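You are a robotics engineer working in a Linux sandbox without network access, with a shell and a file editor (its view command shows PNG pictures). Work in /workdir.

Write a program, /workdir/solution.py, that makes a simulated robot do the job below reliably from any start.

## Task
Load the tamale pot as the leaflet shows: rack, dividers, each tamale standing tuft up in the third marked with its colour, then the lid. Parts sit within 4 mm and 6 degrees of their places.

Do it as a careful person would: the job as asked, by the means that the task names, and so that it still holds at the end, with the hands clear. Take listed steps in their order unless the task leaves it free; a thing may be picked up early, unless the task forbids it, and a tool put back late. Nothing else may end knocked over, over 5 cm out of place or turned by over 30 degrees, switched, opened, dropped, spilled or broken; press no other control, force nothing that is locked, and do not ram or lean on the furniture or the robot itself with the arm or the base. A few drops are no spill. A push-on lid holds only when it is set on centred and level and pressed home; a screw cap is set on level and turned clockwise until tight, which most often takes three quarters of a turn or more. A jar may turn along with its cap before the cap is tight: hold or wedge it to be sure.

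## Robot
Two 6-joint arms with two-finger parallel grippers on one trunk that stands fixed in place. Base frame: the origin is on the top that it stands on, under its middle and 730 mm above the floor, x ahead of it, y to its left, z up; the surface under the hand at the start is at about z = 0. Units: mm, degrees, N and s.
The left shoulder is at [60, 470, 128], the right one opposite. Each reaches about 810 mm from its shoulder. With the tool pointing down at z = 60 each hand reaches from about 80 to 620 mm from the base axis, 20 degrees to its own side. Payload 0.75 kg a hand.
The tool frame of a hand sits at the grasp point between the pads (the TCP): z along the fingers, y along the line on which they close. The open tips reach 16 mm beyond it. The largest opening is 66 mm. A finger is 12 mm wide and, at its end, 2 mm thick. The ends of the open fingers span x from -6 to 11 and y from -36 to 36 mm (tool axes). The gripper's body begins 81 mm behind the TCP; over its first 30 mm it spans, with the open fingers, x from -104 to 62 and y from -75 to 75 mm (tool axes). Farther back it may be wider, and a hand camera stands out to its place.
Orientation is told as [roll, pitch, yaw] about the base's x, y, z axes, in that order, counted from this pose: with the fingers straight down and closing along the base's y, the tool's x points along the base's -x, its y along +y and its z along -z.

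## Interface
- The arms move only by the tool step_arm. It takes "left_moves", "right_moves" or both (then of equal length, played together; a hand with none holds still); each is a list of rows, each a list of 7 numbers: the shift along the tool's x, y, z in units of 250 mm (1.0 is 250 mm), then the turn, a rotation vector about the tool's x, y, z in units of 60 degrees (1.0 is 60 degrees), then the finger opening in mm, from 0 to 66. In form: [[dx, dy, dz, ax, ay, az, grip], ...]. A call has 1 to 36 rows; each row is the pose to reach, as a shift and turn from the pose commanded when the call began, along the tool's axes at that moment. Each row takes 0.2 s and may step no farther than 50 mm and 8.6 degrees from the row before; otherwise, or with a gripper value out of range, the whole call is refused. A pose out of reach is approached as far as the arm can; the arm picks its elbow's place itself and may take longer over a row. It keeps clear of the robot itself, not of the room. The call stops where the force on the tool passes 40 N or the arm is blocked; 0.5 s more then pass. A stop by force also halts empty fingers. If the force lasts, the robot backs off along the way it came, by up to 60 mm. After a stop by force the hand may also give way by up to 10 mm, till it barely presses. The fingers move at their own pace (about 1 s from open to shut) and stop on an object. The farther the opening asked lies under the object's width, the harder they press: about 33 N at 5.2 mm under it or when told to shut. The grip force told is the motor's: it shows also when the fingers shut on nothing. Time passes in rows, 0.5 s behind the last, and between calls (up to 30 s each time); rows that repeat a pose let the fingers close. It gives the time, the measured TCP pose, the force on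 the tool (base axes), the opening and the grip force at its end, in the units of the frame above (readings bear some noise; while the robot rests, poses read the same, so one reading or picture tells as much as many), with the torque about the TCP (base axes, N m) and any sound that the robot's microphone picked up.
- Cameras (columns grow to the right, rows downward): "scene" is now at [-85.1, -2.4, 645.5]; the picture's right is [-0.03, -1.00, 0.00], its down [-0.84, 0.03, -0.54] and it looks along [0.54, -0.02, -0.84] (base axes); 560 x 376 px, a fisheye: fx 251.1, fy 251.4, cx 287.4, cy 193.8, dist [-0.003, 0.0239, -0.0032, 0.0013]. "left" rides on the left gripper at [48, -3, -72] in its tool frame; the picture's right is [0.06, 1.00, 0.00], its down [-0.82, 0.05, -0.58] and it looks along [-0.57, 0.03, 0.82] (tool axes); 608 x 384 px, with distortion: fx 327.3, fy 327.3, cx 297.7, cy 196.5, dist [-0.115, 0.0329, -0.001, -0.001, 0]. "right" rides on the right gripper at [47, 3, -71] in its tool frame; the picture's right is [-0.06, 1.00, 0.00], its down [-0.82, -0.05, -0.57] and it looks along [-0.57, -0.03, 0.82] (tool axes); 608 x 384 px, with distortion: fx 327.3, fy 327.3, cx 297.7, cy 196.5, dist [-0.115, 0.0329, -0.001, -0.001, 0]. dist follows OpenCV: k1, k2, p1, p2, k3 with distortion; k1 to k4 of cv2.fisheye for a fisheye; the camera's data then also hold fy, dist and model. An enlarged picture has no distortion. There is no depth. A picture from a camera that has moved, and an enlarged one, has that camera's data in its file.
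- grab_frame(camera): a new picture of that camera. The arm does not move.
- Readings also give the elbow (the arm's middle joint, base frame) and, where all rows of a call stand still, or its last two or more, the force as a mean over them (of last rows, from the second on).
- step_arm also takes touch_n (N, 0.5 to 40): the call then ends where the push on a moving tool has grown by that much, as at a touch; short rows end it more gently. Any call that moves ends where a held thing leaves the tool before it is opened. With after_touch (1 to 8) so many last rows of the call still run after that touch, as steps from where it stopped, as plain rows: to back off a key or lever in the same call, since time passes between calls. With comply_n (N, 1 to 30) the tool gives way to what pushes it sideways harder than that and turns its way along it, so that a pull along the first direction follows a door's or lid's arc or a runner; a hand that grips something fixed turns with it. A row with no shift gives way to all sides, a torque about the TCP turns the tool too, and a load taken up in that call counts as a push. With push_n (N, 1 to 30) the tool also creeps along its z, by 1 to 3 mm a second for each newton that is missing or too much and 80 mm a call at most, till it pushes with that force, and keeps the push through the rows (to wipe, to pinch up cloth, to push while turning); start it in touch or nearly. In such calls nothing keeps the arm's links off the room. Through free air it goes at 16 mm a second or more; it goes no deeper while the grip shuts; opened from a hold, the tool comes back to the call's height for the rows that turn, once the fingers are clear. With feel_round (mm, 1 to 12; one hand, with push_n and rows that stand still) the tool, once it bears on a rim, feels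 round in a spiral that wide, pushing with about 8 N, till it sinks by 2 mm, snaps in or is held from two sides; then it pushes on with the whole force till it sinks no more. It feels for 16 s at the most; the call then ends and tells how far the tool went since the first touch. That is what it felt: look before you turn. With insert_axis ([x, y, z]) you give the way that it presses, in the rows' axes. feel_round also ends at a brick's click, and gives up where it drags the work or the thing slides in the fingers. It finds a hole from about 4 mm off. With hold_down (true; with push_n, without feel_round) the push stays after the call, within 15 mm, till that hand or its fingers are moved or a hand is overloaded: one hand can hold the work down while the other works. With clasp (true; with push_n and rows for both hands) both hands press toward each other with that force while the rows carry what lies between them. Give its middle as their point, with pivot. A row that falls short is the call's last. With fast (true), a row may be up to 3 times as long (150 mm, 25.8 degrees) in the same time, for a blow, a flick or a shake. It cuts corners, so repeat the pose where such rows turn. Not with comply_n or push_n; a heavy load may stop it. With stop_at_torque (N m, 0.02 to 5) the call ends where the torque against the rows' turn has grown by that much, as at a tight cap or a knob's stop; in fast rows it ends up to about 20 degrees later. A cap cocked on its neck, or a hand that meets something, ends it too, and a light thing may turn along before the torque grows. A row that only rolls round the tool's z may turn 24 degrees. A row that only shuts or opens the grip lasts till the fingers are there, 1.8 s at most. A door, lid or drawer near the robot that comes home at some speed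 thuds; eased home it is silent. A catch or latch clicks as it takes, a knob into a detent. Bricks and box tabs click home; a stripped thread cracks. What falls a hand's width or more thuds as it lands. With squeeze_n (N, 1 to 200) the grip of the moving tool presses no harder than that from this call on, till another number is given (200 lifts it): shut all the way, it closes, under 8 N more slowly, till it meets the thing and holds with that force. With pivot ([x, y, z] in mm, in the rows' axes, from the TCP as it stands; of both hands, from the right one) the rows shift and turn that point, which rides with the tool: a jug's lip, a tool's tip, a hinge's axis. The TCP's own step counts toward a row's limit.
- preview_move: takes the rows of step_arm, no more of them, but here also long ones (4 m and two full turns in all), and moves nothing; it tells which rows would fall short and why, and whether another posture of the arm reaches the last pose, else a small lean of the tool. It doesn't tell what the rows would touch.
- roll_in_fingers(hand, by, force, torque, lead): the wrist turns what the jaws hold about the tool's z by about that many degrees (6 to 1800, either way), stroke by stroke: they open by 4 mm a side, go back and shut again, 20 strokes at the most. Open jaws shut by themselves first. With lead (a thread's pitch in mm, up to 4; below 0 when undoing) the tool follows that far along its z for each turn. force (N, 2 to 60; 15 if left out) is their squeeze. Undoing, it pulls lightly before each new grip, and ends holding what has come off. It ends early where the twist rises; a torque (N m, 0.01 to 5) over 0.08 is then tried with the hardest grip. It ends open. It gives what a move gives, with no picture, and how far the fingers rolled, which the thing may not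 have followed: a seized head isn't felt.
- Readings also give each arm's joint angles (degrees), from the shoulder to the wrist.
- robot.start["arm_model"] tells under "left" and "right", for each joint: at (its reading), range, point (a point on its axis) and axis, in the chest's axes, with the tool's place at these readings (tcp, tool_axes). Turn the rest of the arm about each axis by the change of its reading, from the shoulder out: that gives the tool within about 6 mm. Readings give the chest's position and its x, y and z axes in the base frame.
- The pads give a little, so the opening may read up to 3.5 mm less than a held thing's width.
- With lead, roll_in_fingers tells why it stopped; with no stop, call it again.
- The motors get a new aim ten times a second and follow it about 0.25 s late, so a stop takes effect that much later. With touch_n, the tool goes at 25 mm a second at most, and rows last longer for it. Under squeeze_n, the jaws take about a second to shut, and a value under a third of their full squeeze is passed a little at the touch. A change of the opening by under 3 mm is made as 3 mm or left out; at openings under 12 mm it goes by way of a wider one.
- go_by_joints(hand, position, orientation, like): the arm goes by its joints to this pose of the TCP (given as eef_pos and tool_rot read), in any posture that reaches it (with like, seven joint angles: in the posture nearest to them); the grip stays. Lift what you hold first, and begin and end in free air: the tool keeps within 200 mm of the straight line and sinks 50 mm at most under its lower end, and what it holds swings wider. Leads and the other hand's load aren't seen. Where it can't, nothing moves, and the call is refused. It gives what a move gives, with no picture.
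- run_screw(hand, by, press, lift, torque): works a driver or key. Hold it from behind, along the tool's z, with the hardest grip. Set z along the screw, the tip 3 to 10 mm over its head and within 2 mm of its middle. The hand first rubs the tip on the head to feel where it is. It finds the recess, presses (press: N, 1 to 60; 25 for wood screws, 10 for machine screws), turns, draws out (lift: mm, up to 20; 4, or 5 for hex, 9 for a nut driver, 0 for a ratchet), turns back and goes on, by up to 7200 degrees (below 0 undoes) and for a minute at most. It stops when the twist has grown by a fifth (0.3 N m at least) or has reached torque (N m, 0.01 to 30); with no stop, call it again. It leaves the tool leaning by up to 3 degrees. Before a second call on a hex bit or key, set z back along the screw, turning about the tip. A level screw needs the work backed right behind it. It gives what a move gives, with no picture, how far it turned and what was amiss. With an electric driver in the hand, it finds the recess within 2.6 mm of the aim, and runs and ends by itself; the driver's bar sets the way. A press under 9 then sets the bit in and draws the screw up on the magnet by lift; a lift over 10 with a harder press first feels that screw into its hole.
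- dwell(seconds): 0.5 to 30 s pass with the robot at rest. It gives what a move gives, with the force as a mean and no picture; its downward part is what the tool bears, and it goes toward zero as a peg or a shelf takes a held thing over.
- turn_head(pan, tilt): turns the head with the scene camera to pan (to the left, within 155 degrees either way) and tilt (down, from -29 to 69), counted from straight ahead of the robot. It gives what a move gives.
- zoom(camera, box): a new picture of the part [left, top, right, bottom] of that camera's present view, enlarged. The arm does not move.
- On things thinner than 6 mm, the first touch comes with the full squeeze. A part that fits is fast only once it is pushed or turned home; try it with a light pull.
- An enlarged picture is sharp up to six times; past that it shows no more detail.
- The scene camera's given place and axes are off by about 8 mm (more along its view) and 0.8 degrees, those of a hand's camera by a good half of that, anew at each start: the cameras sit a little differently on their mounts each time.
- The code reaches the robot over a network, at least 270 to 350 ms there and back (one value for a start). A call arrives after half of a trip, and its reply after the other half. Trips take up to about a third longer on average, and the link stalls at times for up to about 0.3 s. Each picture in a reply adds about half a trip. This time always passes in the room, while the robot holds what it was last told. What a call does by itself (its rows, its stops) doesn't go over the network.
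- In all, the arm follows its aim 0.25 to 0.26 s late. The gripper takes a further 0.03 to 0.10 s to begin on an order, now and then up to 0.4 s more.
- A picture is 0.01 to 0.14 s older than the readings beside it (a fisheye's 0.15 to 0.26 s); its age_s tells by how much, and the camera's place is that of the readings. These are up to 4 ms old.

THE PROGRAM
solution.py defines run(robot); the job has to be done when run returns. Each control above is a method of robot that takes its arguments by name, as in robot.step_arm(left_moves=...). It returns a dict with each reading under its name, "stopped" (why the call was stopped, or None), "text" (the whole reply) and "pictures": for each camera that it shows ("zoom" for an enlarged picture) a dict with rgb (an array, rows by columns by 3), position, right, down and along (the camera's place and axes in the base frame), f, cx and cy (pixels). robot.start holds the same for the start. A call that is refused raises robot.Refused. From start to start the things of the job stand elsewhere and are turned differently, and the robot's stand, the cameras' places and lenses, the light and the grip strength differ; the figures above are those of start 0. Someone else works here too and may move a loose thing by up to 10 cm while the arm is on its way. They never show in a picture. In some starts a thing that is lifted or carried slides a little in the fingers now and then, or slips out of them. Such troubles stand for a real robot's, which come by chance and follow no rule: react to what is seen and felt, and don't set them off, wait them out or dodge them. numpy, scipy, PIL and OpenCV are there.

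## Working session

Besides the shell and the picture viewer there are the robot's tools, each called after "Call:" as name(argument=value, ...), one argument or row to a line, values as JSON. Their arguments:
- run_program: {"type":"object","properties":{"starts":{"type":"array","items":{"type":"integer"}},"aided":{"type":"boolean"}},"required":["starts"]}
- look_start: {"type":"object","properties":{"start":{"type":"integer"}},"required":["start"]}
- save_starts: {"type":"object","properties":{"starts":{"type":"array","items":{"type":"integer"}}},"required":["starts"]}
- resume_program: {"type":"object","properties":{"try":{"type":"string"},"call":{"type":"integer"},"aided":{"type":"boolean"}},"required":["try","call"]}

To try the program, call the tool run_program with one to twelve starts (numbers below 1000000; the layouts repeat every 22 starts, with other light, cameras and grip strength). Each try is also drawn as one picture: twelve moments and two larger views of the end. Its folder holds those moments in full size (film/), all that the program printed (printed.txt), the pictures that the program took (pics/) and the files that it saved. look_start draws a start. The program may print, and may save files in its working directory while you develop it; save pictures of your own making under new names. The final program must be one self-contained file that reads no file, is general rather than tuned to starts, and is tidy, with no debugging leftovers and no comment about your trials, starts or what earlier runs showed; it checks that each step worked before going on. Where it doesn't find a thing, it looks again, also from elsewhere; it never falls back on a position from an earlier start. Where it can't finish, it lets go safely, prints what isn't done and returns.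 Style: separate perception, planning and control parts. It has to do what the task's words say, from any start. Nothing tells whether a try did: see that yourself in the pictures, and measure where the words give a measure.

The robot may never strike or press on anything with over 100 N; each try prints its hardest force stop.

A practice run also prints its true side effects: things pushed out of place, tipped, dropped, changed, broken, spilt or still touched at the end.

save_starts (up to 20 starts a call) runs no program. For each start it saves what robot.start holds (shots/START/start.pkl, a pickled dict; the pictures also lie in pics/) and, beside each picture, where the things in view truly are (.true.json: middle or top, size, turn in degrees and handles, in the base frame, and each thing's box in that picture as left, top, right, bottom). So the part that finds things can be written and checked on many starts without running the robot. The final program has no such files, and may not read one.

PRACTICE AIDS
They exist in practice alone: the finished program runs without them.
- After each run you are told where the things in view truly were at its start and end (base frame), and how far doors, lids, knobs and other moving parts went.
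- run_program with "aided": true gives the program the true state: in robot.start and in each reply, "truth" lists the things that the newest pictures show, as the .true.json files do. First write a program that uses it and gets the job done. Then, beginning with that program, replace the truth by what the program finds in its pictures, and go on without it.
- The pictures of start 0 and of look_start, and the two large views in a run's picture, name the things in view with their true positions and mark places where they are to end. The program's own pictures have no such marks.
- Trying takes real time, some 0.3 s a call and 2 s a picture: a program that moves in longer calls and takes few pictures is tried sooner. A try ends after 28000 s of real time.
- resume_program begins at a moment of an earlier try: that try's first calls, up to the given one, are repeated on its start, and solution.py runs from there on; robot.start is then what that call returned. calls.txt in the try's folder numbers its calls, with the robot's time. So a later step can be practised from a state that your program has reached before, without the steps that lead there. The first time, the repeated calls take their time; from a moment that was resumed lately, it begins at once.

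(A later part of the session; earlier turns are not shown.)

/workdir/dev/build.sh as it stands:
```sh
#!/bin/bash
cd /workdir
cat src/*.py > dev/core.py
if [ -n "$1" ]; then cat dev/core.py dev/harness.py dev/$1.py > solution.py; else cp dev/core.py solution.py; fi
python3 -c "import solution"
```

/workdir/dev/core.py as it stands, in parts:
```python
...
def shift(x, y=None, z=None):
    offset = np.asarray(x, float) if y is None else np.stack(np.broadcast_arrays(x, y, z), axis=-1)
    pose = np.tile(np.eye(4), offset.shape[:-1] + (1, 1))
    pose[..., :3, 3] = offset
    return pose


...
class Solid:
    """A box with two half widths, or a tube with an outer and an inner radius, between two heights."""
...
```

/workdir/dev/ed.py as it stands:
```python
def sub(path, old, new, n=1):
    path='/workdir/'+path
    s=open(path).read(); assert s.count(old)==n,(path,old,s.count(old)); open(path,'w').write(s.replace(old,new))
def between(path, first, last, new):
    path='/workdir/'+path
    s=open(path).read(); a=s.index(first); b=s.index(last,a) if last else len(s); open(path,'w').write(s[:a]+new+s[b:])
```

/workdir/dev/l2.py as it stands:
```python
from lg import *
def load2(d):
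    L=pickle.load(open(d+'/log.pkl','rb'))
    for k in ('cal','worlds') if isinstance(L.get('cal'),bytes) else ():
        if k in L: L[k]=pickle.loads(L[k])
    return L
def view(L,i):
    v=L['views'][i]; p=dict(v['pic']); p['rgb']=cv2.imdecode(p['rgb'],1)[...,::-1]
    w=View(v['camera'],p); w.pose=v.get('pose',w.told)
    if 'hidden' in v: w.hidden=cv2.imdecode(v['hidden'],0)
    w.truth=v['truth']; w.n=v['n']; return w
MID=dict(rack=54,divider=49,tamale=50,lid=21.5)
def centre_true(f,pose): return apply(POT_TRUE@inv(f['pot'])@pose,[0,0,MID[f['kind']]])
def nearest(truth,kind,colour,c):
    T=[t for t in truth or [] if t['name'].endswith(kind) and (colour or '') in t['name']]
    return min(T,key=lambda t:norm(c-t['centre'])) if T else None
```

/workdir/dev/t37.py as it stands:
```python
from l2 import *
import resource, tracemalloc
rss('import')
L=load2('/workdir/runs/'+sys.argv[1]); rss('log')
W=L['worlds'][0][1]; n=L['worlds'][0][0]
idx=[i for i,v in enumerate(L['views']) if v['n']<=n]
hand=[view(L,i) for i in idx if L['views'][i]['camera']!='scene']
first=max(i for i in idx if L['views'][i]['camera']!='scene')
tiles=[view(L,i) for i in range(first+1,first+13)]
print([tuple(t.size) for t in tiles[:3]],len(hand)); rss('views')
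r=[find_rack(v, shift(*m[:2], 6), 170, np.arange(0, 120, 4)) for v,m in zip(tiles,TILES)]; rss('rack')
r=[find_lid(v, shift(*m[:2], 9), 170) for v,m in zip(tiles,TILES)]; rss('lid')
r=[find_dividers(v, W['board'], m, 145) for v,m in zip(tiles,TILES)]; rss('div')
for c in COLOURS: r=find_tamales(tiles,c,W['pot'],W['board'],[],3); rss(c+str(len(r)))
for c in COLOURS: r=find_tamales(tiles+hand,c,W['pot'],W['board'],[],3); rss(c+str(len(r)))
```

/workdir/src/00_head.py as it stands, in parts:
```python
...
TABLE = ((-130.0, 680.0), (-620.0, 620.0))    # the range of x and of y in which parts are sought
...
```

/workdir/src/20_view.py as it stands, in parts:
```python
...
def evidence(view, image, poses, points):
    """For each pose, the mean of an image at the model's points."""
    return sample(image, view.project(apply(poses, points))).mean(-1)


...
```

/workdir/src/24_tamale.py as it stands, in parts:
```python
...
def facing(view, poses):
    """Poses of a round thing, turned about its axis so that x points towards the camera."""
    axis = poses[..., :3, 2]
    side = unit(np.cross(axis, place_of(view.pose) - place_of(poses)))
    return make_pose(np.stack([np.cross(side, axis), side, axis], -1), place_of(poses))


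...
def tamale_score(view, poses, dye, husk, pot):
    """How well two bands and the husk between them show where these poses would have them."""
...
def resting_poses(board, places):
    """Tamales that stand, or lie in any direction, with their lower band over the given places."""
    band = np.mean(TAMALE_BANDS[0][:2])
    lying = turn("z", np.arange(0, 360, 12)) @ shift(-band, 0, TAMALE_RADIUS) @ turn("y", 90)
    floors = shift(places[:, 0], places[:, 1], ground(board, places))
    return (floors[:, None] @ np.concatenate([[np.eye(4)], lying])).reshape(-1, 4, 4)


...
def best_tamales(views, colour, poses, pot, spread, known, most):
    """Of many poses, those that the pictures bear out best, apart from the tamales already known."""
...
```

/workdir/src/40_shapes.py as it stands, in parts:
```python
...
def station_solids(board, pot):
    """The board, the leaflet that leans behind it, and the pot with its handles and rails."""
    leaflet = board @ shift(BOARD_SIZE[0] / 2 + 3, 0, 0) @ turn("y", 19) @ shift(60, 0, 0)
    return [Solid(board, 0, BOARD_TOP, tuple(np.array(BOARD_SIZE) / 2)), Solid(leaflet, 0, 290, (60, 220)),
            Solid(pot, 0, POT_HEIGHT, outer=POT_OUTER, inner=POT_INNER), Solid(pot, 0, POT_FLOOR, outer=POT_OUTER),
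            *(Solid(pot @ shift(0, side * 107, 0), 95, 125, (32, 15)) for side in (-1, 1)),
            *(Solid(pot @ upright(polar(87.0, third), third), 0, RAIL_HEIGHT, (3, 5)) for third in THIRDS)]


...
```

```bash
cd /workdir/dev && python3 - <<'EOF'
from ed import *
between('src/24_tamale.py','''        some = resting_poses(''','''    return best_tamales(views, colour, np.concatenate(poses)''','''        places = plan.points[ndimage.maximum_filter(likely, 19) & allowed]
        for batch in np.array_split(places, 1 + len(places) // 400):
            some = resting_poses(board, batch)
            some = some[evidence(view, dye, facing(view, some), band) > 63]
            poses.append(some[tamale_score(view, some, dye, husk, pot) > 0.5])
''')
EOF
./build.sh none; export OMP_NUM_THREADS=1; python3 t37.py 018_start16 | tail -7; grep -E "SURVEY|!!|RETRY|INSPECTED|slid\? True" ../runs/018_start16/debug.txt | cut -c1-400; python3 st.py 018_start16 | cut -c1-220; grep -E "examine" ../runs/018_start16/debug.txt | cut -c1-170
```

```text
div            peak 256 MB  now 215 MB  6.6s
pink3          peak 256 MB  now 227 MB  8.0s
red3           peak 256 MB  now 241 MB  10.0s
green3         peak 256 MB  now 241 MB  11.0s
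pink3          peak 256 MB  now 246 MB  16.2s
red3           peak 256 MB  now 256 MB  20.7s
green3         peak 256 MB  now 256 MB  23.6s
#76 109s SURVEY rack [161 276  61]; lid [487 349  32]; divider [ 446 -310   58]; divider [ 445 -240   58]; divider [ 446 -171   58]; pink tamale [ 341 -242   59]; pink tamale [ 191 -344   59]; pink tamale [ 307 -182   59]; red tamale [ 275 -324   59]; red tamale [ 354 -412   50]; red tamale [476 112  59]; green tamale [  66 -258   50]; green tamale [ 66 -83  50]; green tamale [  78 -118   19] lies
#509 908s INSPECTED xxxxxxxxxxxxx. []
#538 958s INSPECTED xxxxxxxxxxxxxx []
#538 958s !! Done: the pot is loaded and the lid is on.
check          divider  n   3 none  0 sup [12.  12.4 16. ] share [0.67 0.69 0.89] multi 0 err mean [ 0.13 -0.1  -1.57] sd [0.58 0.83 0.05] max [0.9 1.2 1.6] tilt err sd 0.1 max 0.4
check          lid      n   1 none  0 sup [60. 60. 60.] share [0.95 0.95 0.95] multi 0 err mean [-0.3 -0.1 -0.4] sd [0. 0. 0.] max [0.3 0.1 0.4] tilt err sd 0.0 max 0.3
check          lying    n   2 none  0 sup [37.   37.15 38.5 ] share [1. 1. 1.] multi 0 err mean [ 0.15 -0.6   3.1 ] sd [0.25 0.1  0.4 ] max [0.4 0.7 3.5] tilt err sd 0.4 max 0.6
check          rack     n   1 none  0 sup [47. 47. 47.] share [0.78 0.78 0.78] multi 0 err mean [0.2 0.5 0.3] sd [0. 0. 0.] max [0.2 0.5 0.3] tilt err sd 0.0 max 0.2
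check          tamale   n  10 none  0 sup [29.   33.95 51.5 ] share [0.54 0.58 0.73] multi 0 err mean [-0.59 -0.32 -0.43] sd [0.77 0.99 0.9 ] max [2.2 2.2 1.8] tilt err sd 0.5 max 2.2
confirm        divider  n   3 none  0 sup [48.  48.3 51. ] share [0.94 0.95 1.  ] multi 0 err mean [-1.37 -0.37  0.  ] sd [0.12 0.12 0.  ] max [1.5 0.5 0. ] tilt err sd 0.0 max 0.1
confirm        lid      n   1 none  0 sup [90. 90. 90.] share [0.91 0.91 0.91] multi 0 err mean [-3.1 -1.6  1.1] sd [0. 0. 0.] max [3.1 1.6 1.1] tilt err sd 0.0 max 0.6
confirm        rack     n   1 none  0 sup [94. 94. 94.] share [0.92 0.92 0.92] multi 0 err mean [-1.5 -0.1  1.5] sd [0. 0. 0.] max [1.5 0.1 1.5] tilt err sd 0.0 max 0.0
examine        divider  n   3 none  0 sup [69.  69.1 70. ] share [0.84 0.84 0.87] multi 0 err mean [ 0.67 -0.43 -1.2 ] sd [0.68 0.61 0.29] max [1.6 1.2 1.5] tilt err sd 0.2 max 0.6
examine        lid      n   1 none  0 sup [99. 99. 99.] share [1. 1. 1.] multi 0 err mean [-1.  -0.5  0.6] sd [0. 0. 0.] max [1.  0.5 0.6] tilt err sd 0.0 max 0.1
examine        tamale   n   9 none  0 sup [ 77.   81.4 130. ] share [0.62 0.62 0.69] multi 0 err mean [ 0.2   0.01 -0.92] sd [0.6  0.31 0.17] max [1.4 0.7 1.3] tilt err sd 0.3 max 1.1
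measure_load2  divider  n   3 none  0 sup [48.  48.1 49. ] share [0.75 0.76 0.8 ] multi 0 err mean [-0.13  0.3  -0.87] sd [0.12 0.14 0.45] max [0.3 0.5 1.4] tilt err sd 0.6 max 1.4
measure_load2  lid      n   1 none  0 sup [79. 79. 79.] share [0.84 0.84 0.84] multi 0 err mean [-1.1  0.1 -0.8] sd [0. 0. 0.] max [1.1 0.1 0.8] tilt err sd 0.0 max 0.9
measure_load2  rack     n   1 none  0 sup [137. 137. 137.] share [0.88 0.88 0.88] multi 0 err mean [ 0.4 -0.3 -0.1] sd [0. 0. 0.] max [0.4 0.3 0.1] tilt err sd 0.0 max 0.3
measure_load2  tamale   n  10 none  0 sup [72.   74.25 91.5 ] share [0.6  0.61 0.68] multi 0 err mean [ 0.43  0.05 -0.97] sd [0.33 0.35 0.57] max [1.1 0.8 1.7] tilt err sd 0.5 max 0.9
take           divider  n   6 none  0 sup [18.  18.  18.5] share [0.95 0.96 1.  ] multi 0 err mean [-1.3  -0.05  0.1 ] sd [0.14 0.16 0.23] max [1.5 0.2 0.5] tilt err sd 0.2 max 0.6
take           lid      n   2 none  0 sup [48.  48.1 49. ] share [0.96 0.96 0.97] multi 0 err mean [-0.2  -0.1  -1.45] sd [0.1  0.1  0.35] max [0.3 0.2 1.8] tilt err sd 0.1 max 0.5
take           lying    n   6 none  0 sup [37. 37. 39.] share [0.75 0.78 0.97] multi 0 err mean [ 0.7  -0.62  1.22] sd [0.4  0.16 2.07] max [1.3 0.9 3.3] tilt err sd 0.5 max 0.8
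take           rack     n   2 none  0 sup [43.   43.35 46.5 ] share [0.72 0.73 0.77] multi 0 err mean [-0.05  0.3  -0.2 ] sd [0.05 0.   0.  ] max [0.1 0.3 0.2] tilt err sd 0.1 max 0.5
take           tamale   n  18 none  0 sup [49.   49.85 57.5 ] share [0.54 0.56 0.66] multi 0 err mean [ 0.06 -0.13 -0.99] sd [0.6  0.77 1.  ] max [1.6 2.  2.9] tilt err sd 0.3 max 1.2
seat 0 [279.04  37.05] n 1 mean [-0.04 -1.05] sd [0. 0.] max 1.0
seat 1 [279.04 -41.05] n 1 mean [-0.04 -1.95] sd [0. 0.] max 2.0
seat 2 [291.6  -2. ] n 1 mean [-0.6  1. ] sd [0. 0.] max 1.2
seat 3 [392.3   24.34] n 1 mean [-1.3  -0.34] sd [0. 0.] max 1.3
seat 4 [324.67  63.39] n 1 mean [1.33 1.61] sd [0. 0.] max 2.1
seat 5 [352.2   32.99] n 1 mean [-1.2   1.01] sd [0. 0.] max 1.6
seat 6 [324.67 -67.39] n 1 mean [-0.67 -0.61] sd [0. 0.] max 0.9
seat 7 [392.3  -28.34] n 1 mean [-1.3   2.34] sd [0. 0.] max 2.7
seat 8 [352.2  -36.99] n 1 mean [-0.2  -0.01] sd [0. 0.] max 0.2
all [1.34 2.21 2.63 2.68]
#509 908s   fit67 examine divider 70 0.91 x1 d [ 0.5  1.3  0.1  0.1 -0.6 -0.4] true [379.  -1.  88.] err [ 0.4  0.3 -1.5] tilt 0.6/0 dyaw -0.3
#509 908s   fit68 examine divider 69 0.84 x1 d [-0.5 -1.2  0.2 -0.  -0.3  0.4] true [308.  40.  88.] err [ 1.6 -1.2 -1.3] tilt 0.3/0 dyaw 0.4
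#509 908s   fit69 examine divider 81 0.87 x1 d [ 0.7  0.   0.8  0.   0.2 -0.1] true [308. -43.  88.] err [ 0.  -0.4 -0.8] tilt 0.2/0 dyaw 0.0
#509 908s   fit70 examine pink tamale 120 0.69 x1 d [ 0.7 -0.7  0.6  0.3  0.1  0. ] true [279.  36.  89.] err [ 0.5  0.2 -0.9] tilt 0.3/0
#509 908s   fit71 examine pink tamale 88 0.62 x1 d [ 0.5 -2.   0.7 -0.5 -0.7  0. ] true [279. -43.  89.] err [ 0.4 -0.2 -0.8] tilt 0.9/0
#509 908s   fit72 examine pink tamale 127 0.63 x1 d [-0.8  0.6  0.7  0.2 -0.2  0. ] true [291.  -2.  89.] err [-0.4  0.5 -0.8] tilt 0.3/0
#509 908s   fit73 examine red tamale 134 0.73 x1 d [-2.1 -0.4  0.7  0.4  0.3 -0. ] true [390.  24.  89.] err [ 0.   0.  -0.8] tilt 0.5/0
#509 908s   fit74 examine red tamale 145 0.78 x1 d [ 1.1  1.6  0.2 -0.1  1.   0. ] true [326.  65.  89.] err [-0.5 -0.  -1.3] tilt 1.0/0
#509 908s   fit75 examine red tamale 165 0.76 x1 d [-1.4  0.3  0.7 -0.4  0.2  0. ] true [351.  34.  89.] err [-0.5 -0.7 -0.8] tilt 0.4/0
#509 908s   fit76 examine green tamale 77 0.68 x1 d [ 0.  -0.4  0.6  0.  -0.  -0. ] true [324. -68.  89.] err [ 0.7  0.1 -1. ] tilt 0.1/0
#509 908s   fit77 examine green tamale 130 0.65 x1 d [-0.7  2.4  0.4  0.6 -0.9 -0. ] true [390. -26.  89.] err [ 1.4  0.1 -1.1] tilt 1.1/0
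#509 908s   fit78 examine green tamale 164 0.79 x1 d [ 0.1  0.1  0.7  0.3 -0.1 -0. ] true [352. -37.  89.] err [ 0.2  0.1 -0.8] tilt 0.3/0
#538 958s   fit83 examine lid 99 1.00 x1 d [-0.1 -0.5  1.1  0.1 -0.1  0. ] true [333.  -2. 166.] err [-1.  -0.5  0.6] tilt 0.1/0
```

View /workdir/runs/018_start16/film.png

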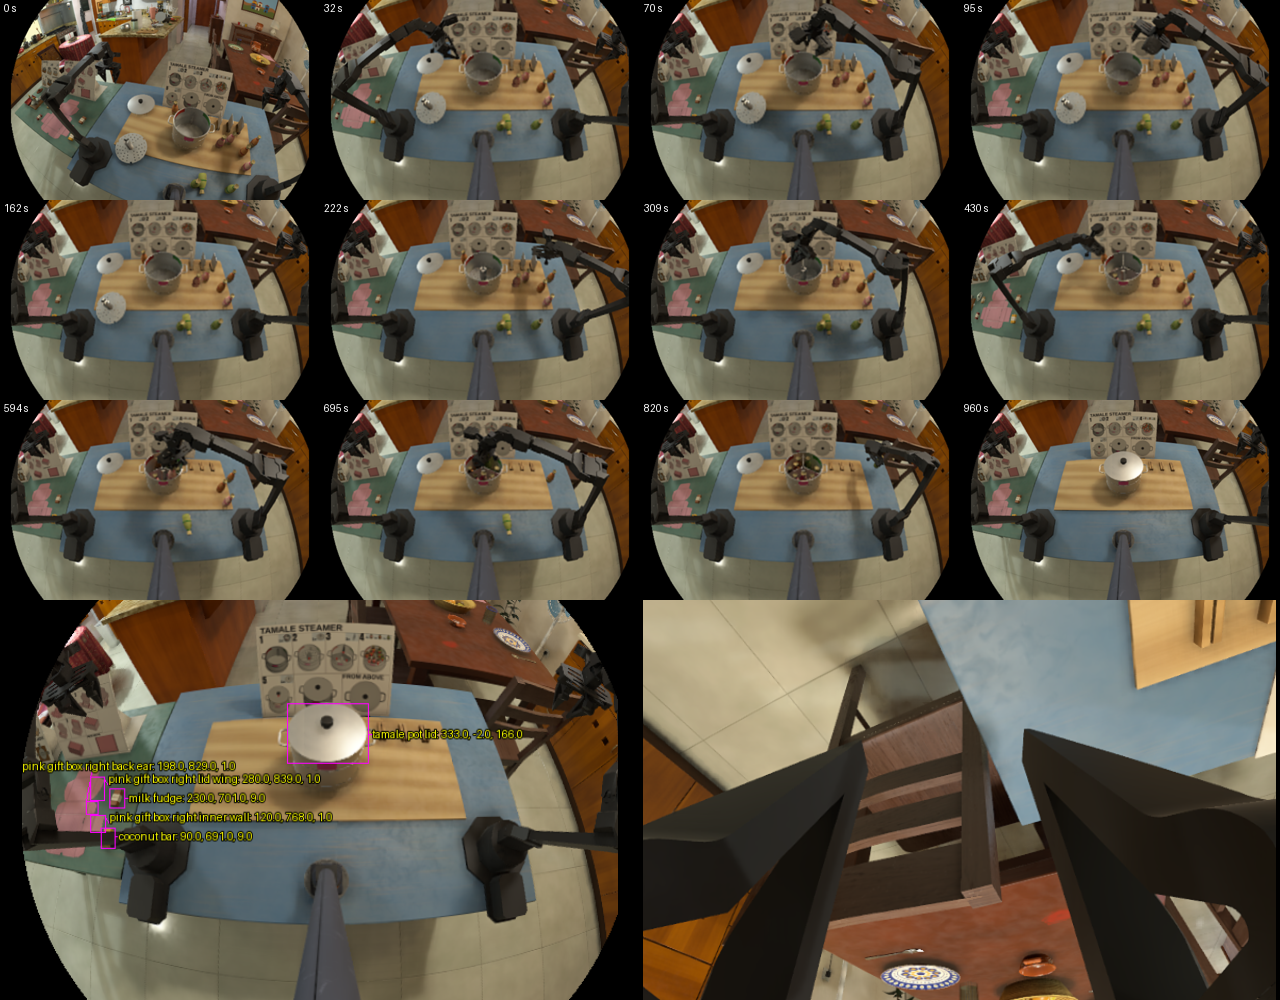

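```bash
cd /workdir/dev && python3 - <<'EOF'
from ed import *
sub('src/40_shapes.py','''    """The board, the leaflet that leans behind it, and the pot with its handles and rails."""''','''    """The board, the leaflet that leans behind it, the work place next door, and the pot with its handles and rails."""''')
sub('src/40_shapes.py','''Solid(leaflet, 0, 290, (60, 220)),
''','''Solid(leaflet, 0, 290, (60, 220)),
            Solid(shift(300, TABLE[1][1] + 440, 0), 0, 280, (500, 400)),
''')
EOF
./build.sh none
```

```text
(no output)
```

Call:
run_program(
  starts=[6,7,8,9,10,11,12,13,15,17],
  aided=true,
)

```text
start 6: the program ran to its end; ended at 835 s after 545 calls; force stops 0; side effects: none; picture: runs/019_start6/film.png
truly, at the start (base frame, mm): steaming rack middle [177.0, 282.0, 58.0], turned -31.0 degrees; divider middle [447.0, -170.0, 58.0], turned 0.0 degrees; divider middle [447.0, -240.0, 58.0], turned 0.0 degrees; divider middle [447.0, -310.0, 58.0], turned 0.0 degrees; green tamale middle [32.0, -87.0, 50.0], turned -80.0 degrees; green tamale middle [248.0, -253.0, 59.0], turned -43.0 degrees; green tamale middle [266.0, -376.0, 59.0], turned 165.0 degrees; red tamale middle [73.0, -274.0, 19.0], turned 90.0 degrees; red tamale middle [467.0, 88.0, 59.0], turned -157.0 degrees; red tamale middle [445.0, -379.0, 59.0], turned -138.0 degrees; pink tamale middle [199.0, -354.0, 59.0], turned -171.0 degrees; pink tamale middle [182.0, 51.0, 59.0], turned -51.0 degrees; pink tamale middle [363.0, -386.0, 59.0], turned -96.0 degrees; tamale pot lid middle [420.0, 290.0, 31.0], turned -90.0 degrees; milk fudge middle [230.0, 701.0, 9.0], turned 176.0 degrees
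truly, at the end (base frame, mm): tamale pot lid middle [333.0, -2.0, 166.0], turned -119.0 degrees; milk fudge middle [230.0, 701.0, 9.0], turned 176.0 degrees; coconut bar middle [90.0, 691.0, 9.0], turned -175.0 degrees; pink gift box right inner wall middle [120.0, 768.0, 1.0], turned to 0.0 degrees (shut 90.0, open 0.0); pink gift box right lid wing middle [280.0, 839.0, 1.0], turned to 0.0 degrees (shut 90.0, open 0.0); pink gift box right back ear middle [198.0, 829.0, 1.0], turned to 0.0 degrees (shut 90.0, open 0.0)
truly, parts that move: pink gift box right inner wall turns from 90 (shut) to 0 (open) degrees: 0 at the start, 0 to 0 on the way, 0 at the end; pink gift box right lid wing turns from 90 (shut) to 0 (open) degrees: 0 at the start, 0 to 0 on the way, 0 at the end; pink gift box right back ear turns from 90 (shut) to 0 (open) degrees: 0 at the start, 0 to 0 on the way, 0 at the end
Setback: the red tamale is not where it was
Done: the pot is loaded and the lid is on.

start 7: the program ran to its end; ended at 1049 s after 683 calls; force stops 0; side effects: none; picture: runs/019_start7/film.png
truly, at the start (base frame, mm): steaming rack middle [249.0, 213.0, 63.0], turned -90.0 degrees; divider middle [447.0, -170.0, 58.0], turned 0.0 degrees; divider middle [447.0, -240.0, 58.0], turned 0.0 degrees; divider middle [447.0, -310.0, 58.0], turned 0.0 degrees; green tamale middle [118.0, -203.0, 50.0], turned 110.0 degrees; green tamale middle [189.0, -120.0, 59.0], turned 58.0 degrees; green tamale middle [118.0, -307.0, 50.0], turned -89.0 degrees; red tamale middle [265.0, -468.0, 20.0], turned -180.0 degrees; red tamale middle [350.0, -196.0, 59.0], turned -160.0 degrees; red tamale middle [443.0, -375.0, 59.0], turned -148.0 degrees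; pink tamale middle [66.0, -77.0, 50.0], turned 46.0 degrees; pink tamale middle [82.0, 70.0, 19.0], turned -88.0 degrees; pink tamale middle [318.0, -292.0, 59.0], turned -10.0 degrees; tamale pot lid middle [492.0, 359.0, 31.0], turned 71.0 degrees; milk fudge middle [230.0, 701.0, 9.0], turned 176.0 degrees; coconut bar middle [90.0, 691.0, 9.0], turned -175.0 degrees
truly, at the end (base frame, mm): tamale pot lid middle [333.0, -1.0, 166.0], turned 21.0 degrees; milk fudge middle [230.0, 701.0, 9.0], turned 176.0 degrees; coconut bar middle [90.0, 691.0, 9.0], turned -175.0 degrees; pink gift box right inner wall middle [120.0, 768.0, 1.0], turned to 0.0 degrees (shut 90.0, open 0.0); pink gift box right lid wing middle [280.0, 839.0, 1.0], turned to 0.0 degrees (shut 90.0, open 0.0)
truly, parts that move: pink gift box right inner wall turns from 90 (shut) to 0 (open) degrees: 0 at the start, 0 to 0 on the way, 0 at the end; pink gift box right lid wing turns from 90 (shut) to 0 (open) degrees: 0 at the start, 0 to 0 on the way, 0 at the end
Setback: the left arm did not get through: out of reach
Setback: the left arm did not get through: out of reach
Setback: the pink tamale does not sit in the fingers as it should
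Done: the pot is loaded and the lid is on.

start 8: the program ran to its end; ended at 1007 s after 633 calls; force stops 1, the hardest at 41 N; side effects: none; picture: runs/019_start8/film.png
truly, at the start (base frame, mm): steaming rack middle [165.0, 263.0, 61.0], turned 162.0 degrees; divider middle [447.0, -170.0, 58.0], turned 0.0 degrees; divider middle [447.0, -240.0, 58.0], turned 0.0 degrees; divider middle [447.0, -310.0, 58.0], turned 0.0 degrees; green tamale middle [190.0, -122.0, 59.0], turned 119.0 degrees; green tamale middle [33.0, -204.0, 50.0], turned 174.0 degrees; green tamale middle [262.0, -473.0, 19.0], turned 5.0 degrees; red tamale middle [273.0, -242.0, 59.0], turned -52.0 degrees; red tamale middle [342.0, -172.0, 59.0], turned 98.0 degrees; red tamale middle [528.0, -470.0, 20.0], turned 179.0 degrees; pink tamale middle [172.0, -319.0, 59.0], turned -103.0 degrees; pink tamale middle [193.0, -252.0, 59.0], turned -55.0 degrees; pink tamale middle [342.0, -242.0, 59.0], turned -74.0 degrees; tamale pot lid middle [420.0, 290.0, 31.0], turned -90.0 degrees; milk fudge middle [230.0, 701.0, 9.0], turned 176.0 degrees
truly, at the end (base frame, mm): tamale pot lid middle [332.0, -1.0, 166.0], turned -120.0 degrees; milk fudge middle [230.0, 701.0, 9.0], turned 176.0 degrees; coconut bar middle [90.0, 691.0, 9.0], turned -175.0 degrees; pink gift box right inner wall middle [120.0, 768.0, 1.0], turned to 0.0 degrees (shut 90.0, open 0.0); pink gift box right lid wing middle [280.0, 839.0, 1.0], turned to 0.0 degrees (shut 90.0, open 0.0); pink gift box right back ear middle [198.0, 829.0, 1.0], turned to 0.0 degrees (shut 90.0, open 0.0)
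truly, parts that move: pink gift box right inner wall turns from 90 (shut) to 0 (open) degrees: 0 at the start, 0 to 0 on the way, 0 at the end; pink gift box right lid wing turns from 90 (shut) to 0 (open) degrees: 0 at the start, 0 to 0 on the way, 0 at the end; pink gift box right back ear turns from 90 (shut) to 0 (open) degrees: 0 at the start, 0 to 0 on the way, 0 at the end
Setback: the right arm did not get through: stopped in row 6 (right hand): the held thing left the tool; the commanded pose is now the measured one
Setback: the right arm did not get through: stopped in row 16 (right hand): the arm was blocked; the commanded pose is now the measured one
Setback: the right arm did not get through: stopped in row 16 (right hand): the force on the tool passed its limit at 41 N (the readings are from after the stop); the commanded pose is now the measured one
Done: the pot is loaded and the lid is on.

start 9: the program ran to its end; ended at 781 s after 516 calls; force stops 0; side effects: none; picture: runs/019_start9/film.png
truly, at the start (base frame, mm): steaming rack middle [227.0, 270.0, 63.0], turned -72.0 degrees; divider middle [447.0, -170.0, 58.0], turned 0.0 degrees; divider middle [447.0, -240.0, 58.0], turned 0.0 degrees; divider middle [447.0, -310.0, 58.0], turned 0.0 degrees; green tamale middle [54.0, -306.0, 50.0], turned -164.0 degrees; green tamale middle [230.0, -474.0, 19.0], turned 4.0 degrees; green tamale middle [90.0, 27.0, 50.0], turned -34.0 degrees; red tamale middle [31.0, -120.0, 50.0], turned -28.0 degrees; red tamale middle [342.0, -172.0, 59.0], turned 98.0 degrees; red tamale middle [321.0, -376.0, 59.0], turned -62.0 degrees; pink tamale middle [203.0, -274.0, 59.0], turned 103.0 degrees; pink tamale middle [184.0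, -26.0, 59.0], turned -135.0 degrees; pink tamale middle [325.0, -288.0, 59.0], turned 71.0 degrees; tamale pot lid middle [475.0, 372.0, 31.0], turned 69.0 degrees; tamale pot middle [332.0, -2.0, 80.0], turned -90.0 degrees; steamer board middle [337.0, -2.0, 14.0], turned -90.0 degrees
truly, at the end (base frame, mm): tamale pot lid middle [333.0, -2.0, 166.0], turned 19.0 degrees; milk fudge middle [230.0, 701.0, 9.0], turned 176.0 degrees; coconut bar middle [90.0, 691.0, 9.0], turned -175.0 degrees; pink gift box right inner wall middle [120.0, 768.0, 1.0], turned to 0.0 degrees (shut 90.0, open 0.0); pink gift box right lid wing middle [280.0, 839.0, 1.0], turned to 0.0 degrees (shut 90.0, open 0.0); pink gift box right back ear middle [198.0, 829.0, 1.0], turned to 0.0 degrees (shut 90.0, open 0.0)
truly, parts that move: pink gift box right inner wall turns from 90 (shut) to 0 (open) degrees: 0 at the start, 0 to 0 on the way, 0 at the end; pink gift box right lid wing turns from 90 (shut) to 0 (open) degrees: 0 at the start, 0 to 0 on the way, 0 at the end; pink gift box right back ear turns from 90 (shut) to 0 (open) degrees: 0 at the start, 0 to 0 on the way, 0 at the end
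Setback: the divider is not seen where it was put
Done: the pot is loaded and the lid is on.

start 10: the program ran to its end; ended at 804 s after 520 calls; force stops 0; side effects: none; picture: runs/019_start10/film.png
truly, at the start (base frame, mm): steaming rack middle [249.0, 213.0, 63.0], turned -90.0 degrees; divider middle [447.0, -170.0, 58.0], turned 0.0 degrees; divider middle [447.0, -240.0, 58.0], turned 0.0 degrees; divider middle [447.0, -310.0, 58.0], turned 0.0 degrees; green tamale middle [73.0, -138.0, 20.0], turned -90.0 degrees; green tamale middle [63.0, -265.0, 50.0], turned 114.0 degrees; green tamale middle [163.0, -52.0, 59.0], turned 74.0 degrees; red tamale middle [-8.0, -261.0, 50.0], turned -163.0 degrees; red tamale middle [462.0, -48.0, 59.0], turned 175.0 degrees; red tamale middle [358.0, -358.0, 59.0], turned -77.0 degrees; pink tamale middle [249.0, -382.0, 59.0], turned 139.0 degrees; pink tamale middle [272.0, -172.0, 59.0], turned -121.0 degrees; pink tamale middle [342.0, -242.0, 59.0], turned -74.0 degrees; tamale pot lid middle [420.0, 290.0, 31.0], turned -90.0 degrees; milk fudge middle [230.0, 701.0, 9.0], turned 176.0 degrees; tamale pot middle [332.0, -2.0, 80.0], turned -90.0 degrees
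truly, at the end (base frame, mm): tamale pot lid middle [332.0, -2.0, 166.0], turned -120.0 degrees; milk fudge middle [230.0, 701.0, 9.0], turned 176.0 degrees; coconut bar middle [90.0, 691.0, 9.0], turned -175.0 degrees; pink gift box right inner wall middle [120.0, 768.0, 1.0], turned to 0.0 degrees (shut 90.0, open 0.0); pink gift box right lid wing middle [280.0, 839.0, 1.0], turned to 0.0 degrees (shut 90.0, open 0.0); pink gift box right back ear middle [198.0, 829.0, 1.0], turned to 0.0 degrees (shut 90.0, open 0.0)
truly, parts that move: pink gift box right inner wall turns from 90 (shut) to 0 (open) degrees: 0 at the start, 0 to 0 on the way, 0 at the end; pink gift box right lid wing turns from 90 (shut) to 0 (open) degrees: 0 at the start, 0 to 0 on the way, 0 at the end; pink gift box right back ear turns from 90 (shut) to 0 (open) degrees: 0 at the start, 0 to 0 on the way, 0 at the end
Done: the pot is loaded and the lid is on.

start 11: the program ran to its end; ended at 746 s after 486 calls; force stops 0; side effects: none; picture: runs/019_start11/film.png
truly, at the start (base frame, mm): steaming rack middle [177.0, 242.0, 61.0], turned -83.0 degrees; divider middle [447.0, -170.0, 58.0], turned 0.0 degrees; divider middle [447.0, -240.0, 58.0], turned 0.0 degrees; divider middle [447.0, -310.0, 58.0], turned 0.0 degrees; green tamale middle [94.0, -174.0, 50.0], turned 96.0 degrees; green tamale middle [259.0, -207.0, 59.0], turned -98.0 degrees; green tamale middle [272.0, -312.0, 59.0], turned 4.0 degrees; red tamale middle [74.0, -306.0, 50.0], turned 85.0 degrees; red tamale middle [450.0, -472.0, 20.0], turned -2.0 degrees; pink tamale middle [271.0, -378.0, 59.0], turned 98.0 degrees; pink tamale middle [201.0, -380.0, 59.0], turned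 124.0 degrees; pink tamale middle [353.0, -274.0, 59.0], turned -155.0 degrees; tamale pot lid middle [420.0, 290.0, 31.0], turned -90.0 degrees; milk fudge middle [230.0, 701.0, 9.0], turned 176.0 degrees; tamale pot middle [332.0, -2.0, 80.0], turned -90.0 degrees; coconut bar middle [90.0, 691.0, 9.0], turned -175.0 degrees
truly, at the end (base frame, mm): tamale pot lid middle [333.0, -1.0, 166.0], turned -120.0 degrees; milk fudge middle [230.0, 701.0, 9.0], turned 176.0 degrees; coconut bar middle [90.0, 691.0, 9.0], turned -175.0 degrees; pink gift box right inner wall middle [120.0, 768.0, 1.0], turned to 0.0 degrees (shut 90.0, open 0.0); pink gift box right lid wing middle [280.0, 839.0, 1.0], turned to 0.0 degrees (shut 90.0, open 0.0); pink gift box right back ear middle [198.0, 829.0, 1.0], turned to 0.0 degrees (shut 90.0, open 0.0)
truly, parts that move: pink gift box right inner wall turns from 90 (shut) to 0 (open) degrees: 0 at the start, 0 to 0 on the way, 0 at the end; pink gift box right lid wing turns from 90 (shut) to 0 (open) degrees: 0 at the start, 0 to 0 on the way, 0 at the end; pink gift box right back ear turns from 90 (shut) to 0 (open) degrees: 0 at the start, 0 to 0 on the way, 0 at the end
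Done: the pot is loaded and the lid is on.

start 12: the program ran to its end; ended at 857 s after 561 calls; force stops 0; side effects: none; picture: runs/019_start12/film.png
truly, at the start (base frame, mm): steaming rack middle [167.0, 268.0, 58.0], turned 98.0 degrees; divider middle [447.0, -170.0, 58.0], turned 0.0 degrees; divider middle [447.0, -240.0, 58.0], turned 0.0 degrees; divider middle [447.0, -310.0, 58.0], turned 0.0 degrees; green tamale middle [189.0, -142.0, 59.0], turned 127.0 degrees; green tamale middle [249.0, -247.0, 59.0], turned -69.0 degrees; green tamale middle [72.0, -311.0, 20.0], turned -88.0 degrees; red tamale middle [175.0, 4.0, 59.0], turned 44.0 degrees; red tamale middle [342.0, -172.0, 59.0], turned 98.0 degrees; red tamale middle [363.0, -358.0, 59.0], turned 69.0 degrees; pink tamale middle [49.0, -128.0, 50.0], turned -97.0 degrees; pink tamale middle [272.0, -172.0, 59.0], turned -121.0 degrees; pink tamale middle [446.0, -363.0, 59.0], turned 160.0 degrees; tamale pot lid middle [420.0, 290.0, 31.0], turned -90.0 degrees; milk fudge middle [230.0, 701.0, 9.0], turned 176.0 degrees; coconut bar middle [90.0, 691.0, 9.0], turned -175.0 degrees
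truly, at the end (base frame, mm): tamale pot lid middle [332.0, 0.0, 166.0], turned -120.0 degrees; milk fudge middle [230.0, 701.0, 9.0], turned 176.0 degrees; coconut bar middle [90.0, 691.0, 9.0], turned -175.0 degrees; pink gift box right inner wall middle [120.0, 768.0, 1.0], turned to 0.0 degrees (shut 90.0, open 0.0); pink gift box right lid wing middle [280.0, 839.0, 1.0], turned to 0.0 degrees (shut 90.0, open 0.0); pink gift box right back ear middle [198.0, 829.0, 1.0], turned to 0.0 degrees (shut 90.0, open 0.0)
truly, parts that move: pink gift box right inner wall turns from 90 (shut) to 0 (open) degrees: 0 at the start, 0 to 0 on the way, 0 at the end; pink gift box right lid wing turns from 90 (shut) to 0 (open) degrees: 0 at the start, 0 to 0 on the way, 0 at the end; pink gift box right back ear turns from 90 (shut) to 0 (open) degrees: 0 at the start, 0 to 0 on the way, 0 at the end
Setback: the lid is not where it was
Done: the pot is loaded and the lid is on.

start 13: the program ran to its end; ended at 885 s after 565 calls; force stops 0; side effects: none; picture: runs/019_start13/film.png
truly, at the start (base frame, mm): steaming rack middle [249.0, 213.0, 63.0], turned -90.0 degrees; divider middle [447.0, -170.0, 58.0], turned 0.0 degrees; divider middle [447.0, -240.0, 58.0], turned 0.0 degrees; divider middle [447.0, -310.0, 58.0], turned 0.0 degrees; green tamale middle [229.0, -466.0, 19.0], turned 179.0 degrees; green tamale middle [297.0, -235.0, 59.0], turned 140.0 degrees; green tamale middle [79.0, -161.0, 50.0], turned -41.0 degrees; red tamale middle [178.0, -98.0, 59.0], turned 101.0 degrees; red tamale middle [476.0, -114.0, 59.0], turned 60.0 degrees; red tamale middle [593.0, -350.0, 19.0], turned 92.0 degrees; pink tamale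 middle [87.0, 49.0, 50.0], turned -63.0 degrees; pink tamale middle [293.0, -319.0, 59.0], turned 144.0 degrees; pink tamale middle [432.0, -366.0, 59.0], turned -59.0 degrees; tamale pot lid middle [420.0, 290.0, 31.0], turned -90.0 degrees; milk fudge middle [230.0, 701.0, 9.0], turned 176.0 degrees; tamale pot middle [332.0, -2.0, 80.0], turned -90.0 degrees
truly, at the end (base frame, mm): tamale pot lid middle [333.0, -2.0, 166.0], turned -120.0 degrees; milk fudge middle [230.0, 701.0, 9.0], turned 176.0 degrees; coconut bar middle [90.0, 691.0, 9.0], turned -175.0 degrees; pink gift box right inner wall middle [120.0, 768.0, 1.0], turned to 0.0 degrees (shut 90.0, open 0.0); pink gift box right lid wing middle [280.0, 839.0, 1.0], turned to 0.0 degrees (shut 90.0, open 0.0); pink gift box right back ear middle [198.0, 829.0, 1.0], turned to 0.0 degrees (shut 90.0, open 0.0)
truly, parts that move: pink gift box right inner wall turns from 90 (shut) to 0 (open) degrees: 0 at the start, 0 to 0 on the way, 0 at the end; pink gift box right lid wing turns from 90 (shut) to 0 (open) degrees: 0 at the start, 0 to 0 on the way, 0 at the end; pink gift box right back ear turns from 90 (shut) to 0 (open) degrees: 0 at the start, 0 to 0 on the way, 0 at the end
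Setback: the right arm did not get through: out of reach
Done: the pot is loaded and the lid is on.

start 15: the program ran to its end; ended at 917 s after 593 calls; force stops 0; side effects: none; picture: runs/019_start15/film.png
truly, at the start (base frame, mm): steaming rack middle [249.0, 213.0, 63.0], turned -90.0 degrees; divider middle [447.0, -170.0, 58.0], turned 0.0 degrees; divider middle [447.0, -240.0, 58.0], turned 0.0 degrees; divider middle [447.0, -310.0, 58.0], turned 0.0 degrees; green tamale middle [262.0, -268.0, 59.0], turned 159.0 degrees; green tamale middle [197.0, -77.0, 59.0], turned 136.0 degrees; green tamale middle [71.0, -136.0, 20.0], turned 90.0 degrees; red tamale middle [174.0, -240.0, 59.0], turned 13.0 degrees; red tamale middle [466.0, 90.0, 59.0], turned -77.0 degrees; red tamale middle [274.0, -476.0, 20.0], turned 0.0 degrees; pink tamale middle [174.0, -324.0, 59.0], turned 164.0 degrees; pink tamale middle [203.0, -478.0, 19.0], turned -5.0 degrees; pink tamale middle [376.0, -476.0, 19.0], turned -176.0 degrees; tamale pot lid middle [420.0, 290.0, 31.0], turned -90.0 degrees; milk fudge middle [230.0, 701.0, 9.0], turned 176.0 degrees; tamale pot middle [332.0, -2.0, 80.0], turned -90.0 degrees
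truly, at the end (base frame, mm): tamale pot lid middle [331.0, -1.0, 166.0], turned -120.0 degrees; milk fudge middle [230.0, 701.0, 9.0], turned 176.0 degrees; coconut bar middle [90.0, 691.0, 9.0], turned -175.0 degrees; pink gift box right inner wall middle [120.0, 768.0, 1.0], turned to 0.0 degrees (shut 90.0, open 0.0); pink gift box right lid wing middle [280.0, 839.0, 1.0], turned to 0.0 degrees (shut 90.0, open 0.0); pink gift box right back ear middle [198.0, 829.0, 1.0], turned to 0.0 degrees (shut 90.0, open 0.0)
truly, parts that move: pink gift box right inner wall turns from 90 (shut) to 0 (open) degrees: 0 at the start, 0 to 0 on the way, 0 at the end; pink gift box right lid wing turns from 90 (shut) to 0 (open) degrees: 0 at the start, 0 to 0 on the way, 0 at the end; pink gift box right back ear turns from 90 (shut) to 0 (open) degrees: 0 at the start, 0 to 0 on the way, 0 at the end
Done: the pot is loaded and the lid is on.

start 17: the program ran to its end; ended at 832 s after 542 calls; force stops 0; side effects: none; picture: runs/019_start17/film.png
truly, at the start (base frame, mm): steaming rack middle [162.0, 248.0, 58.0], turned 99.0 degrees; divider middle [447.0, -170.0, 58.0], turned 0.0 degrees; divider middle [447.0, -240.0, 58.0], turned 0.0 degrees; divider middle [447.0, -310.0, 58.0], turned 0.0 degrees; green tamale middle [218.0, -203.0, 59.0], turned 30.0 degrees; green tamale middle [167.0, -102.0, 59.0], turned 115.0 degrees; green tamale middle [60.0, -205.0, 50.0], turned 73.0 degrees; red tamale middle [215.0, -466.0, 19.0], turned 1.0 degrees; red tamale middle [332.0, -374.0, 59.0], turned -32.0 degrees; pink tamale middle [296.0, -167.0, 59.0], turned -179.0 degrees; pink tamale middle [178.0, 78.0, 59.0], turned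 37.0 degrees; pink tamale middle [423.0, -477.0, 20.0], turned -179.0 degrees; tamale pot lid middle [410.0, 350.0, 31.0], turned -23.0 degrees; milk fudge middle [230.0, 701.0, 9.0], turned 176.0 degrees; coconut bar middle [90.0, 691.0, 9.0], turned -175.0 degrees
truly, at the end (base frame, mm): tamale pot lid middle [333.0, -3.0, 166.0], turned -62.0 degrees; milk fudge middle [230.0, 701.0, 9.0], turned 176.0 degrees; coconut bar middle [90.0, 691.0, 9.0], turned -175.0 degrees; pink gift box right inner wall middle [120.0, 768.0, 1.0], turned to 0.0 degrees (shut 90.0, open 0.0); pink gift box right lid wing middle [280.0, 839.0, 1.0], turned to 0.0 degrees (shut 90.0, open 0.0); pink gift box right back ear middle [198.0, 829.0, 1.0], turned to 0.0 degrees (shut 90.0, open 0.0)
truly, parts that move: pink gift box right inner wall turns from 90 (shut) to 0 (open) degrees: 0 at the start, 0 to 0 on the way, 0 at the end; pink gift box right lid wing turns from 90 (shut) to 0 (open) degrees: 0 at the start, 0 to 0 on the way, 0 at the end; pink gift box right back ear turns from 90 (shut) to 0 (open) degrees: 0 at the start, 0 to 0 on the way, 0 at the end
Done: the pot is loaded and the lid is on.
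```

```bash
cd /workdir; for s in 6 7 8 9 10 11 12 13 15 17; do echo "== $s"; grep -E "!!|RETRY|slid\? True|\[call" runs/019_start$s/debug.txt | cut -c1-220; done; cd dev; python3 st.py 019 | cut -c1-215
```

```text
== 6
#132 206s   slid? True v53 6 0.86 true [379.  -2. 162.] err [ 0.2 -0.5 -2.5] tilt 0.2/0 dyaw -0.8
#132 206s RETRY
#371 553s !! Setback: the red tamale is not where it was
#545 833s !! Done: the pot is loaded and the lid is on.
== 7
   [call 428: left hand out of reach, approached as far as the arm can: row 3 (row 3: the arm would meet the robot's body; short by 8.0 mm and 0.0 degrees)]
#430 650s !! Setback: the left arm did not get through: out of reach
   [call 466: left hand out of reach, approached as far as the arm can: row 4 (row 4: the arm would meet the robot's body; short by 5.0 mm and 0.0 degrees)]
#468 706s !! Setback: the left arm did not get through: out of reach
#542 826s   slid? True v209 8 0.22 true [266. 457.  67.] err [ 1.2  0.5 -1.2] tilt 0.4/9
#542 826s RETRY
#550 835s   slid? True v213 6 0.15 true [265. 456.  66.] err [ 1.6  1.4 -1.2] tilt 0.2/8
#550 835s RETRY
#560 846s !! Setback: the pink tamale does not sit in the fingers as it should
#683 1048s !! Done: the pot is loaded and the lid is on.
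== 8
   [call 283 stopped: stopped in row 6 (right hand): the held thing left the tool; the commanded pose is now the measured one]
#283 443s !! Setback: the right arm did not get through: stopped in row 6 (right hand): the held thing left the tool; the commanded pose is now the measured one
   [call 443 stopped: stopped in row 16 (right hand): the arm was blocked; the commanded pose is now the measured one]
#443 695s !! Setback: the right arm did not get through: stopped in row 16 (right hand): the arm was blocked; the commanded pose is now the measured one
   [call 473 stopped: stopped in row 16 (right hand): the force on the tool passed its limit at 41 N (the readings are from after the stop); the commanded pose is now the measured one]
#473 744s !! Setback: the right arm did not get through: stopped in row 16 (right hand): the force on the tool passed its limit at 41 N (the readings are from after the stop); the commanded pose is now the measured one
#633 1005s !! Done: the pot is loaded and the lid is on.
== 9
#194 288s !! Setback: the divider is not seen where it was put
#516 779s !! Done: the pot is loaded and the lid is on.
== 10
#520 803s !! Done: the pot is loaded and the lid is on.
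== 11
#486 744s !! Done: the pot is loaded and the lid is on.
== 12
#509 783s !! Setback: the lid is not where it was
#561 856s !! Done: the pot is loaded and the lid is on.
== 13
   [call 404: right hand out of reach, approached as far as the arm can: row 3 (row 3: the arm would meet the robot's body; short by 4.0 mm and 0.0 degrees)]
#406 628s !! Setback: the right arm did not get through: out of reach
#565 884s !! Done: the pot is loaded and the lid is on.
== 15
#593 916s !! Done: the pot is loaded and the lid is on.
== 17
#542 830s !! Done: the pot is loaded and the lid is on.
check          divider  n  30 none  1 sup [17. 17. 18.] share [0.9  0.94 1.  ] multi 0 err mean [ 0.06 -0.17 -1.41] sd [0.97 0.67 0.32] max [3.  1.9 1.9] tilt err sd 0.4 max 1.4
check          lid      n  10 none  0 sup [53. 53. 59.] share [0.9  0.9  0.94] multi 0 err mean [-0.14  0.09 -0.29] sd [0.4  0.45 0.19] max [0.9 0.9 0.6] tilt err sd 0.1 max 0.4
check          lying    n  10 none  0 sup [34. 34. 42.] share [0.72 0.8  0.97] multi 0 err mean [-0.77 -0.39  0.81] sd [2.52 2.08 3.87] max [4.4 5.7 7.6] tilt err sd 1.1 max 3.7
check          rack     n  10 none  0 sup [28.   28.45 36.5 ] share [0.61 0.62 0.69] multi 0 err mean [0.02 0.02 0.18] sd [0.34 0.35 0.2 ] max [0.5 0.7 0.4] tilt err sd 0.1 max 0.3
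check          tamale   n 108 none  0 sup [27.   34.35 51.  ] share [0.5  0.58 0.71] multi 0 err mean [-0.19 -0.27 -0.55] sd [1.27 1.   1.24] max [7.7 2.9 4.2] tilt err sd 0.5 max 3.0
confirm        divider  n  30 none  0 sup [34.  44.  48.5] share [0.67 0.88 0.97] multi 0 err mean [-1.58  0.01  0.01] sd [0.95 0.45 0.03] max [6.5 1.8 0.1] tilt err sd 0.3 max 1.5
confirm        lid      n  20 none  0 sup [59.   73.25 89.  ] share [0.9  0.9  0.92] multi 0 err mean [-2.2  -0.95  0.72] sd [0.47 0.22 0.35] max [2.9 1.5 1.3] tilt err sd 0.1 max 0.6
confirm        rack     n  10 none  0 sup [89.  89.9 94.5] share [0.87 0.88 0.93] multi 0 err mean [-0.61 -0.15  0.33] sd [0.53 0.42 0.48] max [1.6 1.  1.1] tilt err sd 0.2 max 0.6
examine        divider  n  60 none  0 sup [57.  63.9 75. ] share [0.66 0.77 0.88] multi 0 err mean [ 0.08  0.04 -0.78] sd [0.87 0.92 0.44] max [3.2 2.7 1.6] tilt err sd 0.5 max 2.3
examine        lid      n  11 none  1 sup [95.  95.9 98. ] share [0.96 0.97 0.99] multi 0 err mean [-0.96 -0.13  0.46] sd [0.52 0.26 0.44] max [1.7 0.5 1.1] tilt err sd 0.1 max 0.2
examine        tamale   n 155 none  2 sup [ 63.  78. 132.] share [0.53 0.58 0.71] multi 0 err mean [-0.04 -0.05 -0.78] sd [0.48 0.51 0.38] max [1.9 1.5 1.7] tilt err sd 0.4 max 2.7Traceback (most recent call last):
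  File "/workdir/dev/st.py", line 20, in <module>
    print('%-14s %-8s n %3d none %2d'%(*key,len(A),(~ok).sum()),'sup',np.percentile(B[:,1],[0,5,50]),'share',np.percentile(B[:,2],[0,5,50]),'multi %d'%(B[:,3]>1).sum(),'err mean',B[:,13:16].mean(0),'sd',B[:,13:16].std(0),'max',np.abs(B[:,13:16]).max(0),'tilt err sd %.1f max %.1f'%((B[:,16]-B[:,17]).std(),np.abs(B[:,16]-B[:,17]).max()))
                                                                      ~~~~~~~~~~~~~^^^^^^^^^^^^^^^^^
    return _quantile_unchecked(
        a, q, axis, out, overwrite_input, method, keepdims, weights)
    return _ureduce(a,
                    func=_quantile_ureduce_func,
    ...<5 lines>...
                    overwrite_input=overwrite_input,
                    method=method)
    r = func(a, **kwargs)
    result = _quantile(arr,
                       quantiles=q,
    ...<2 lines>...
                       out=out,
                       weights=wgt)
    slices_having_nans = np.isnan(arr[-1, ...])
                                  ~~~^^^^^^^^^
IndexError: index -1 is out of bounds for axis 0 with size 0
```

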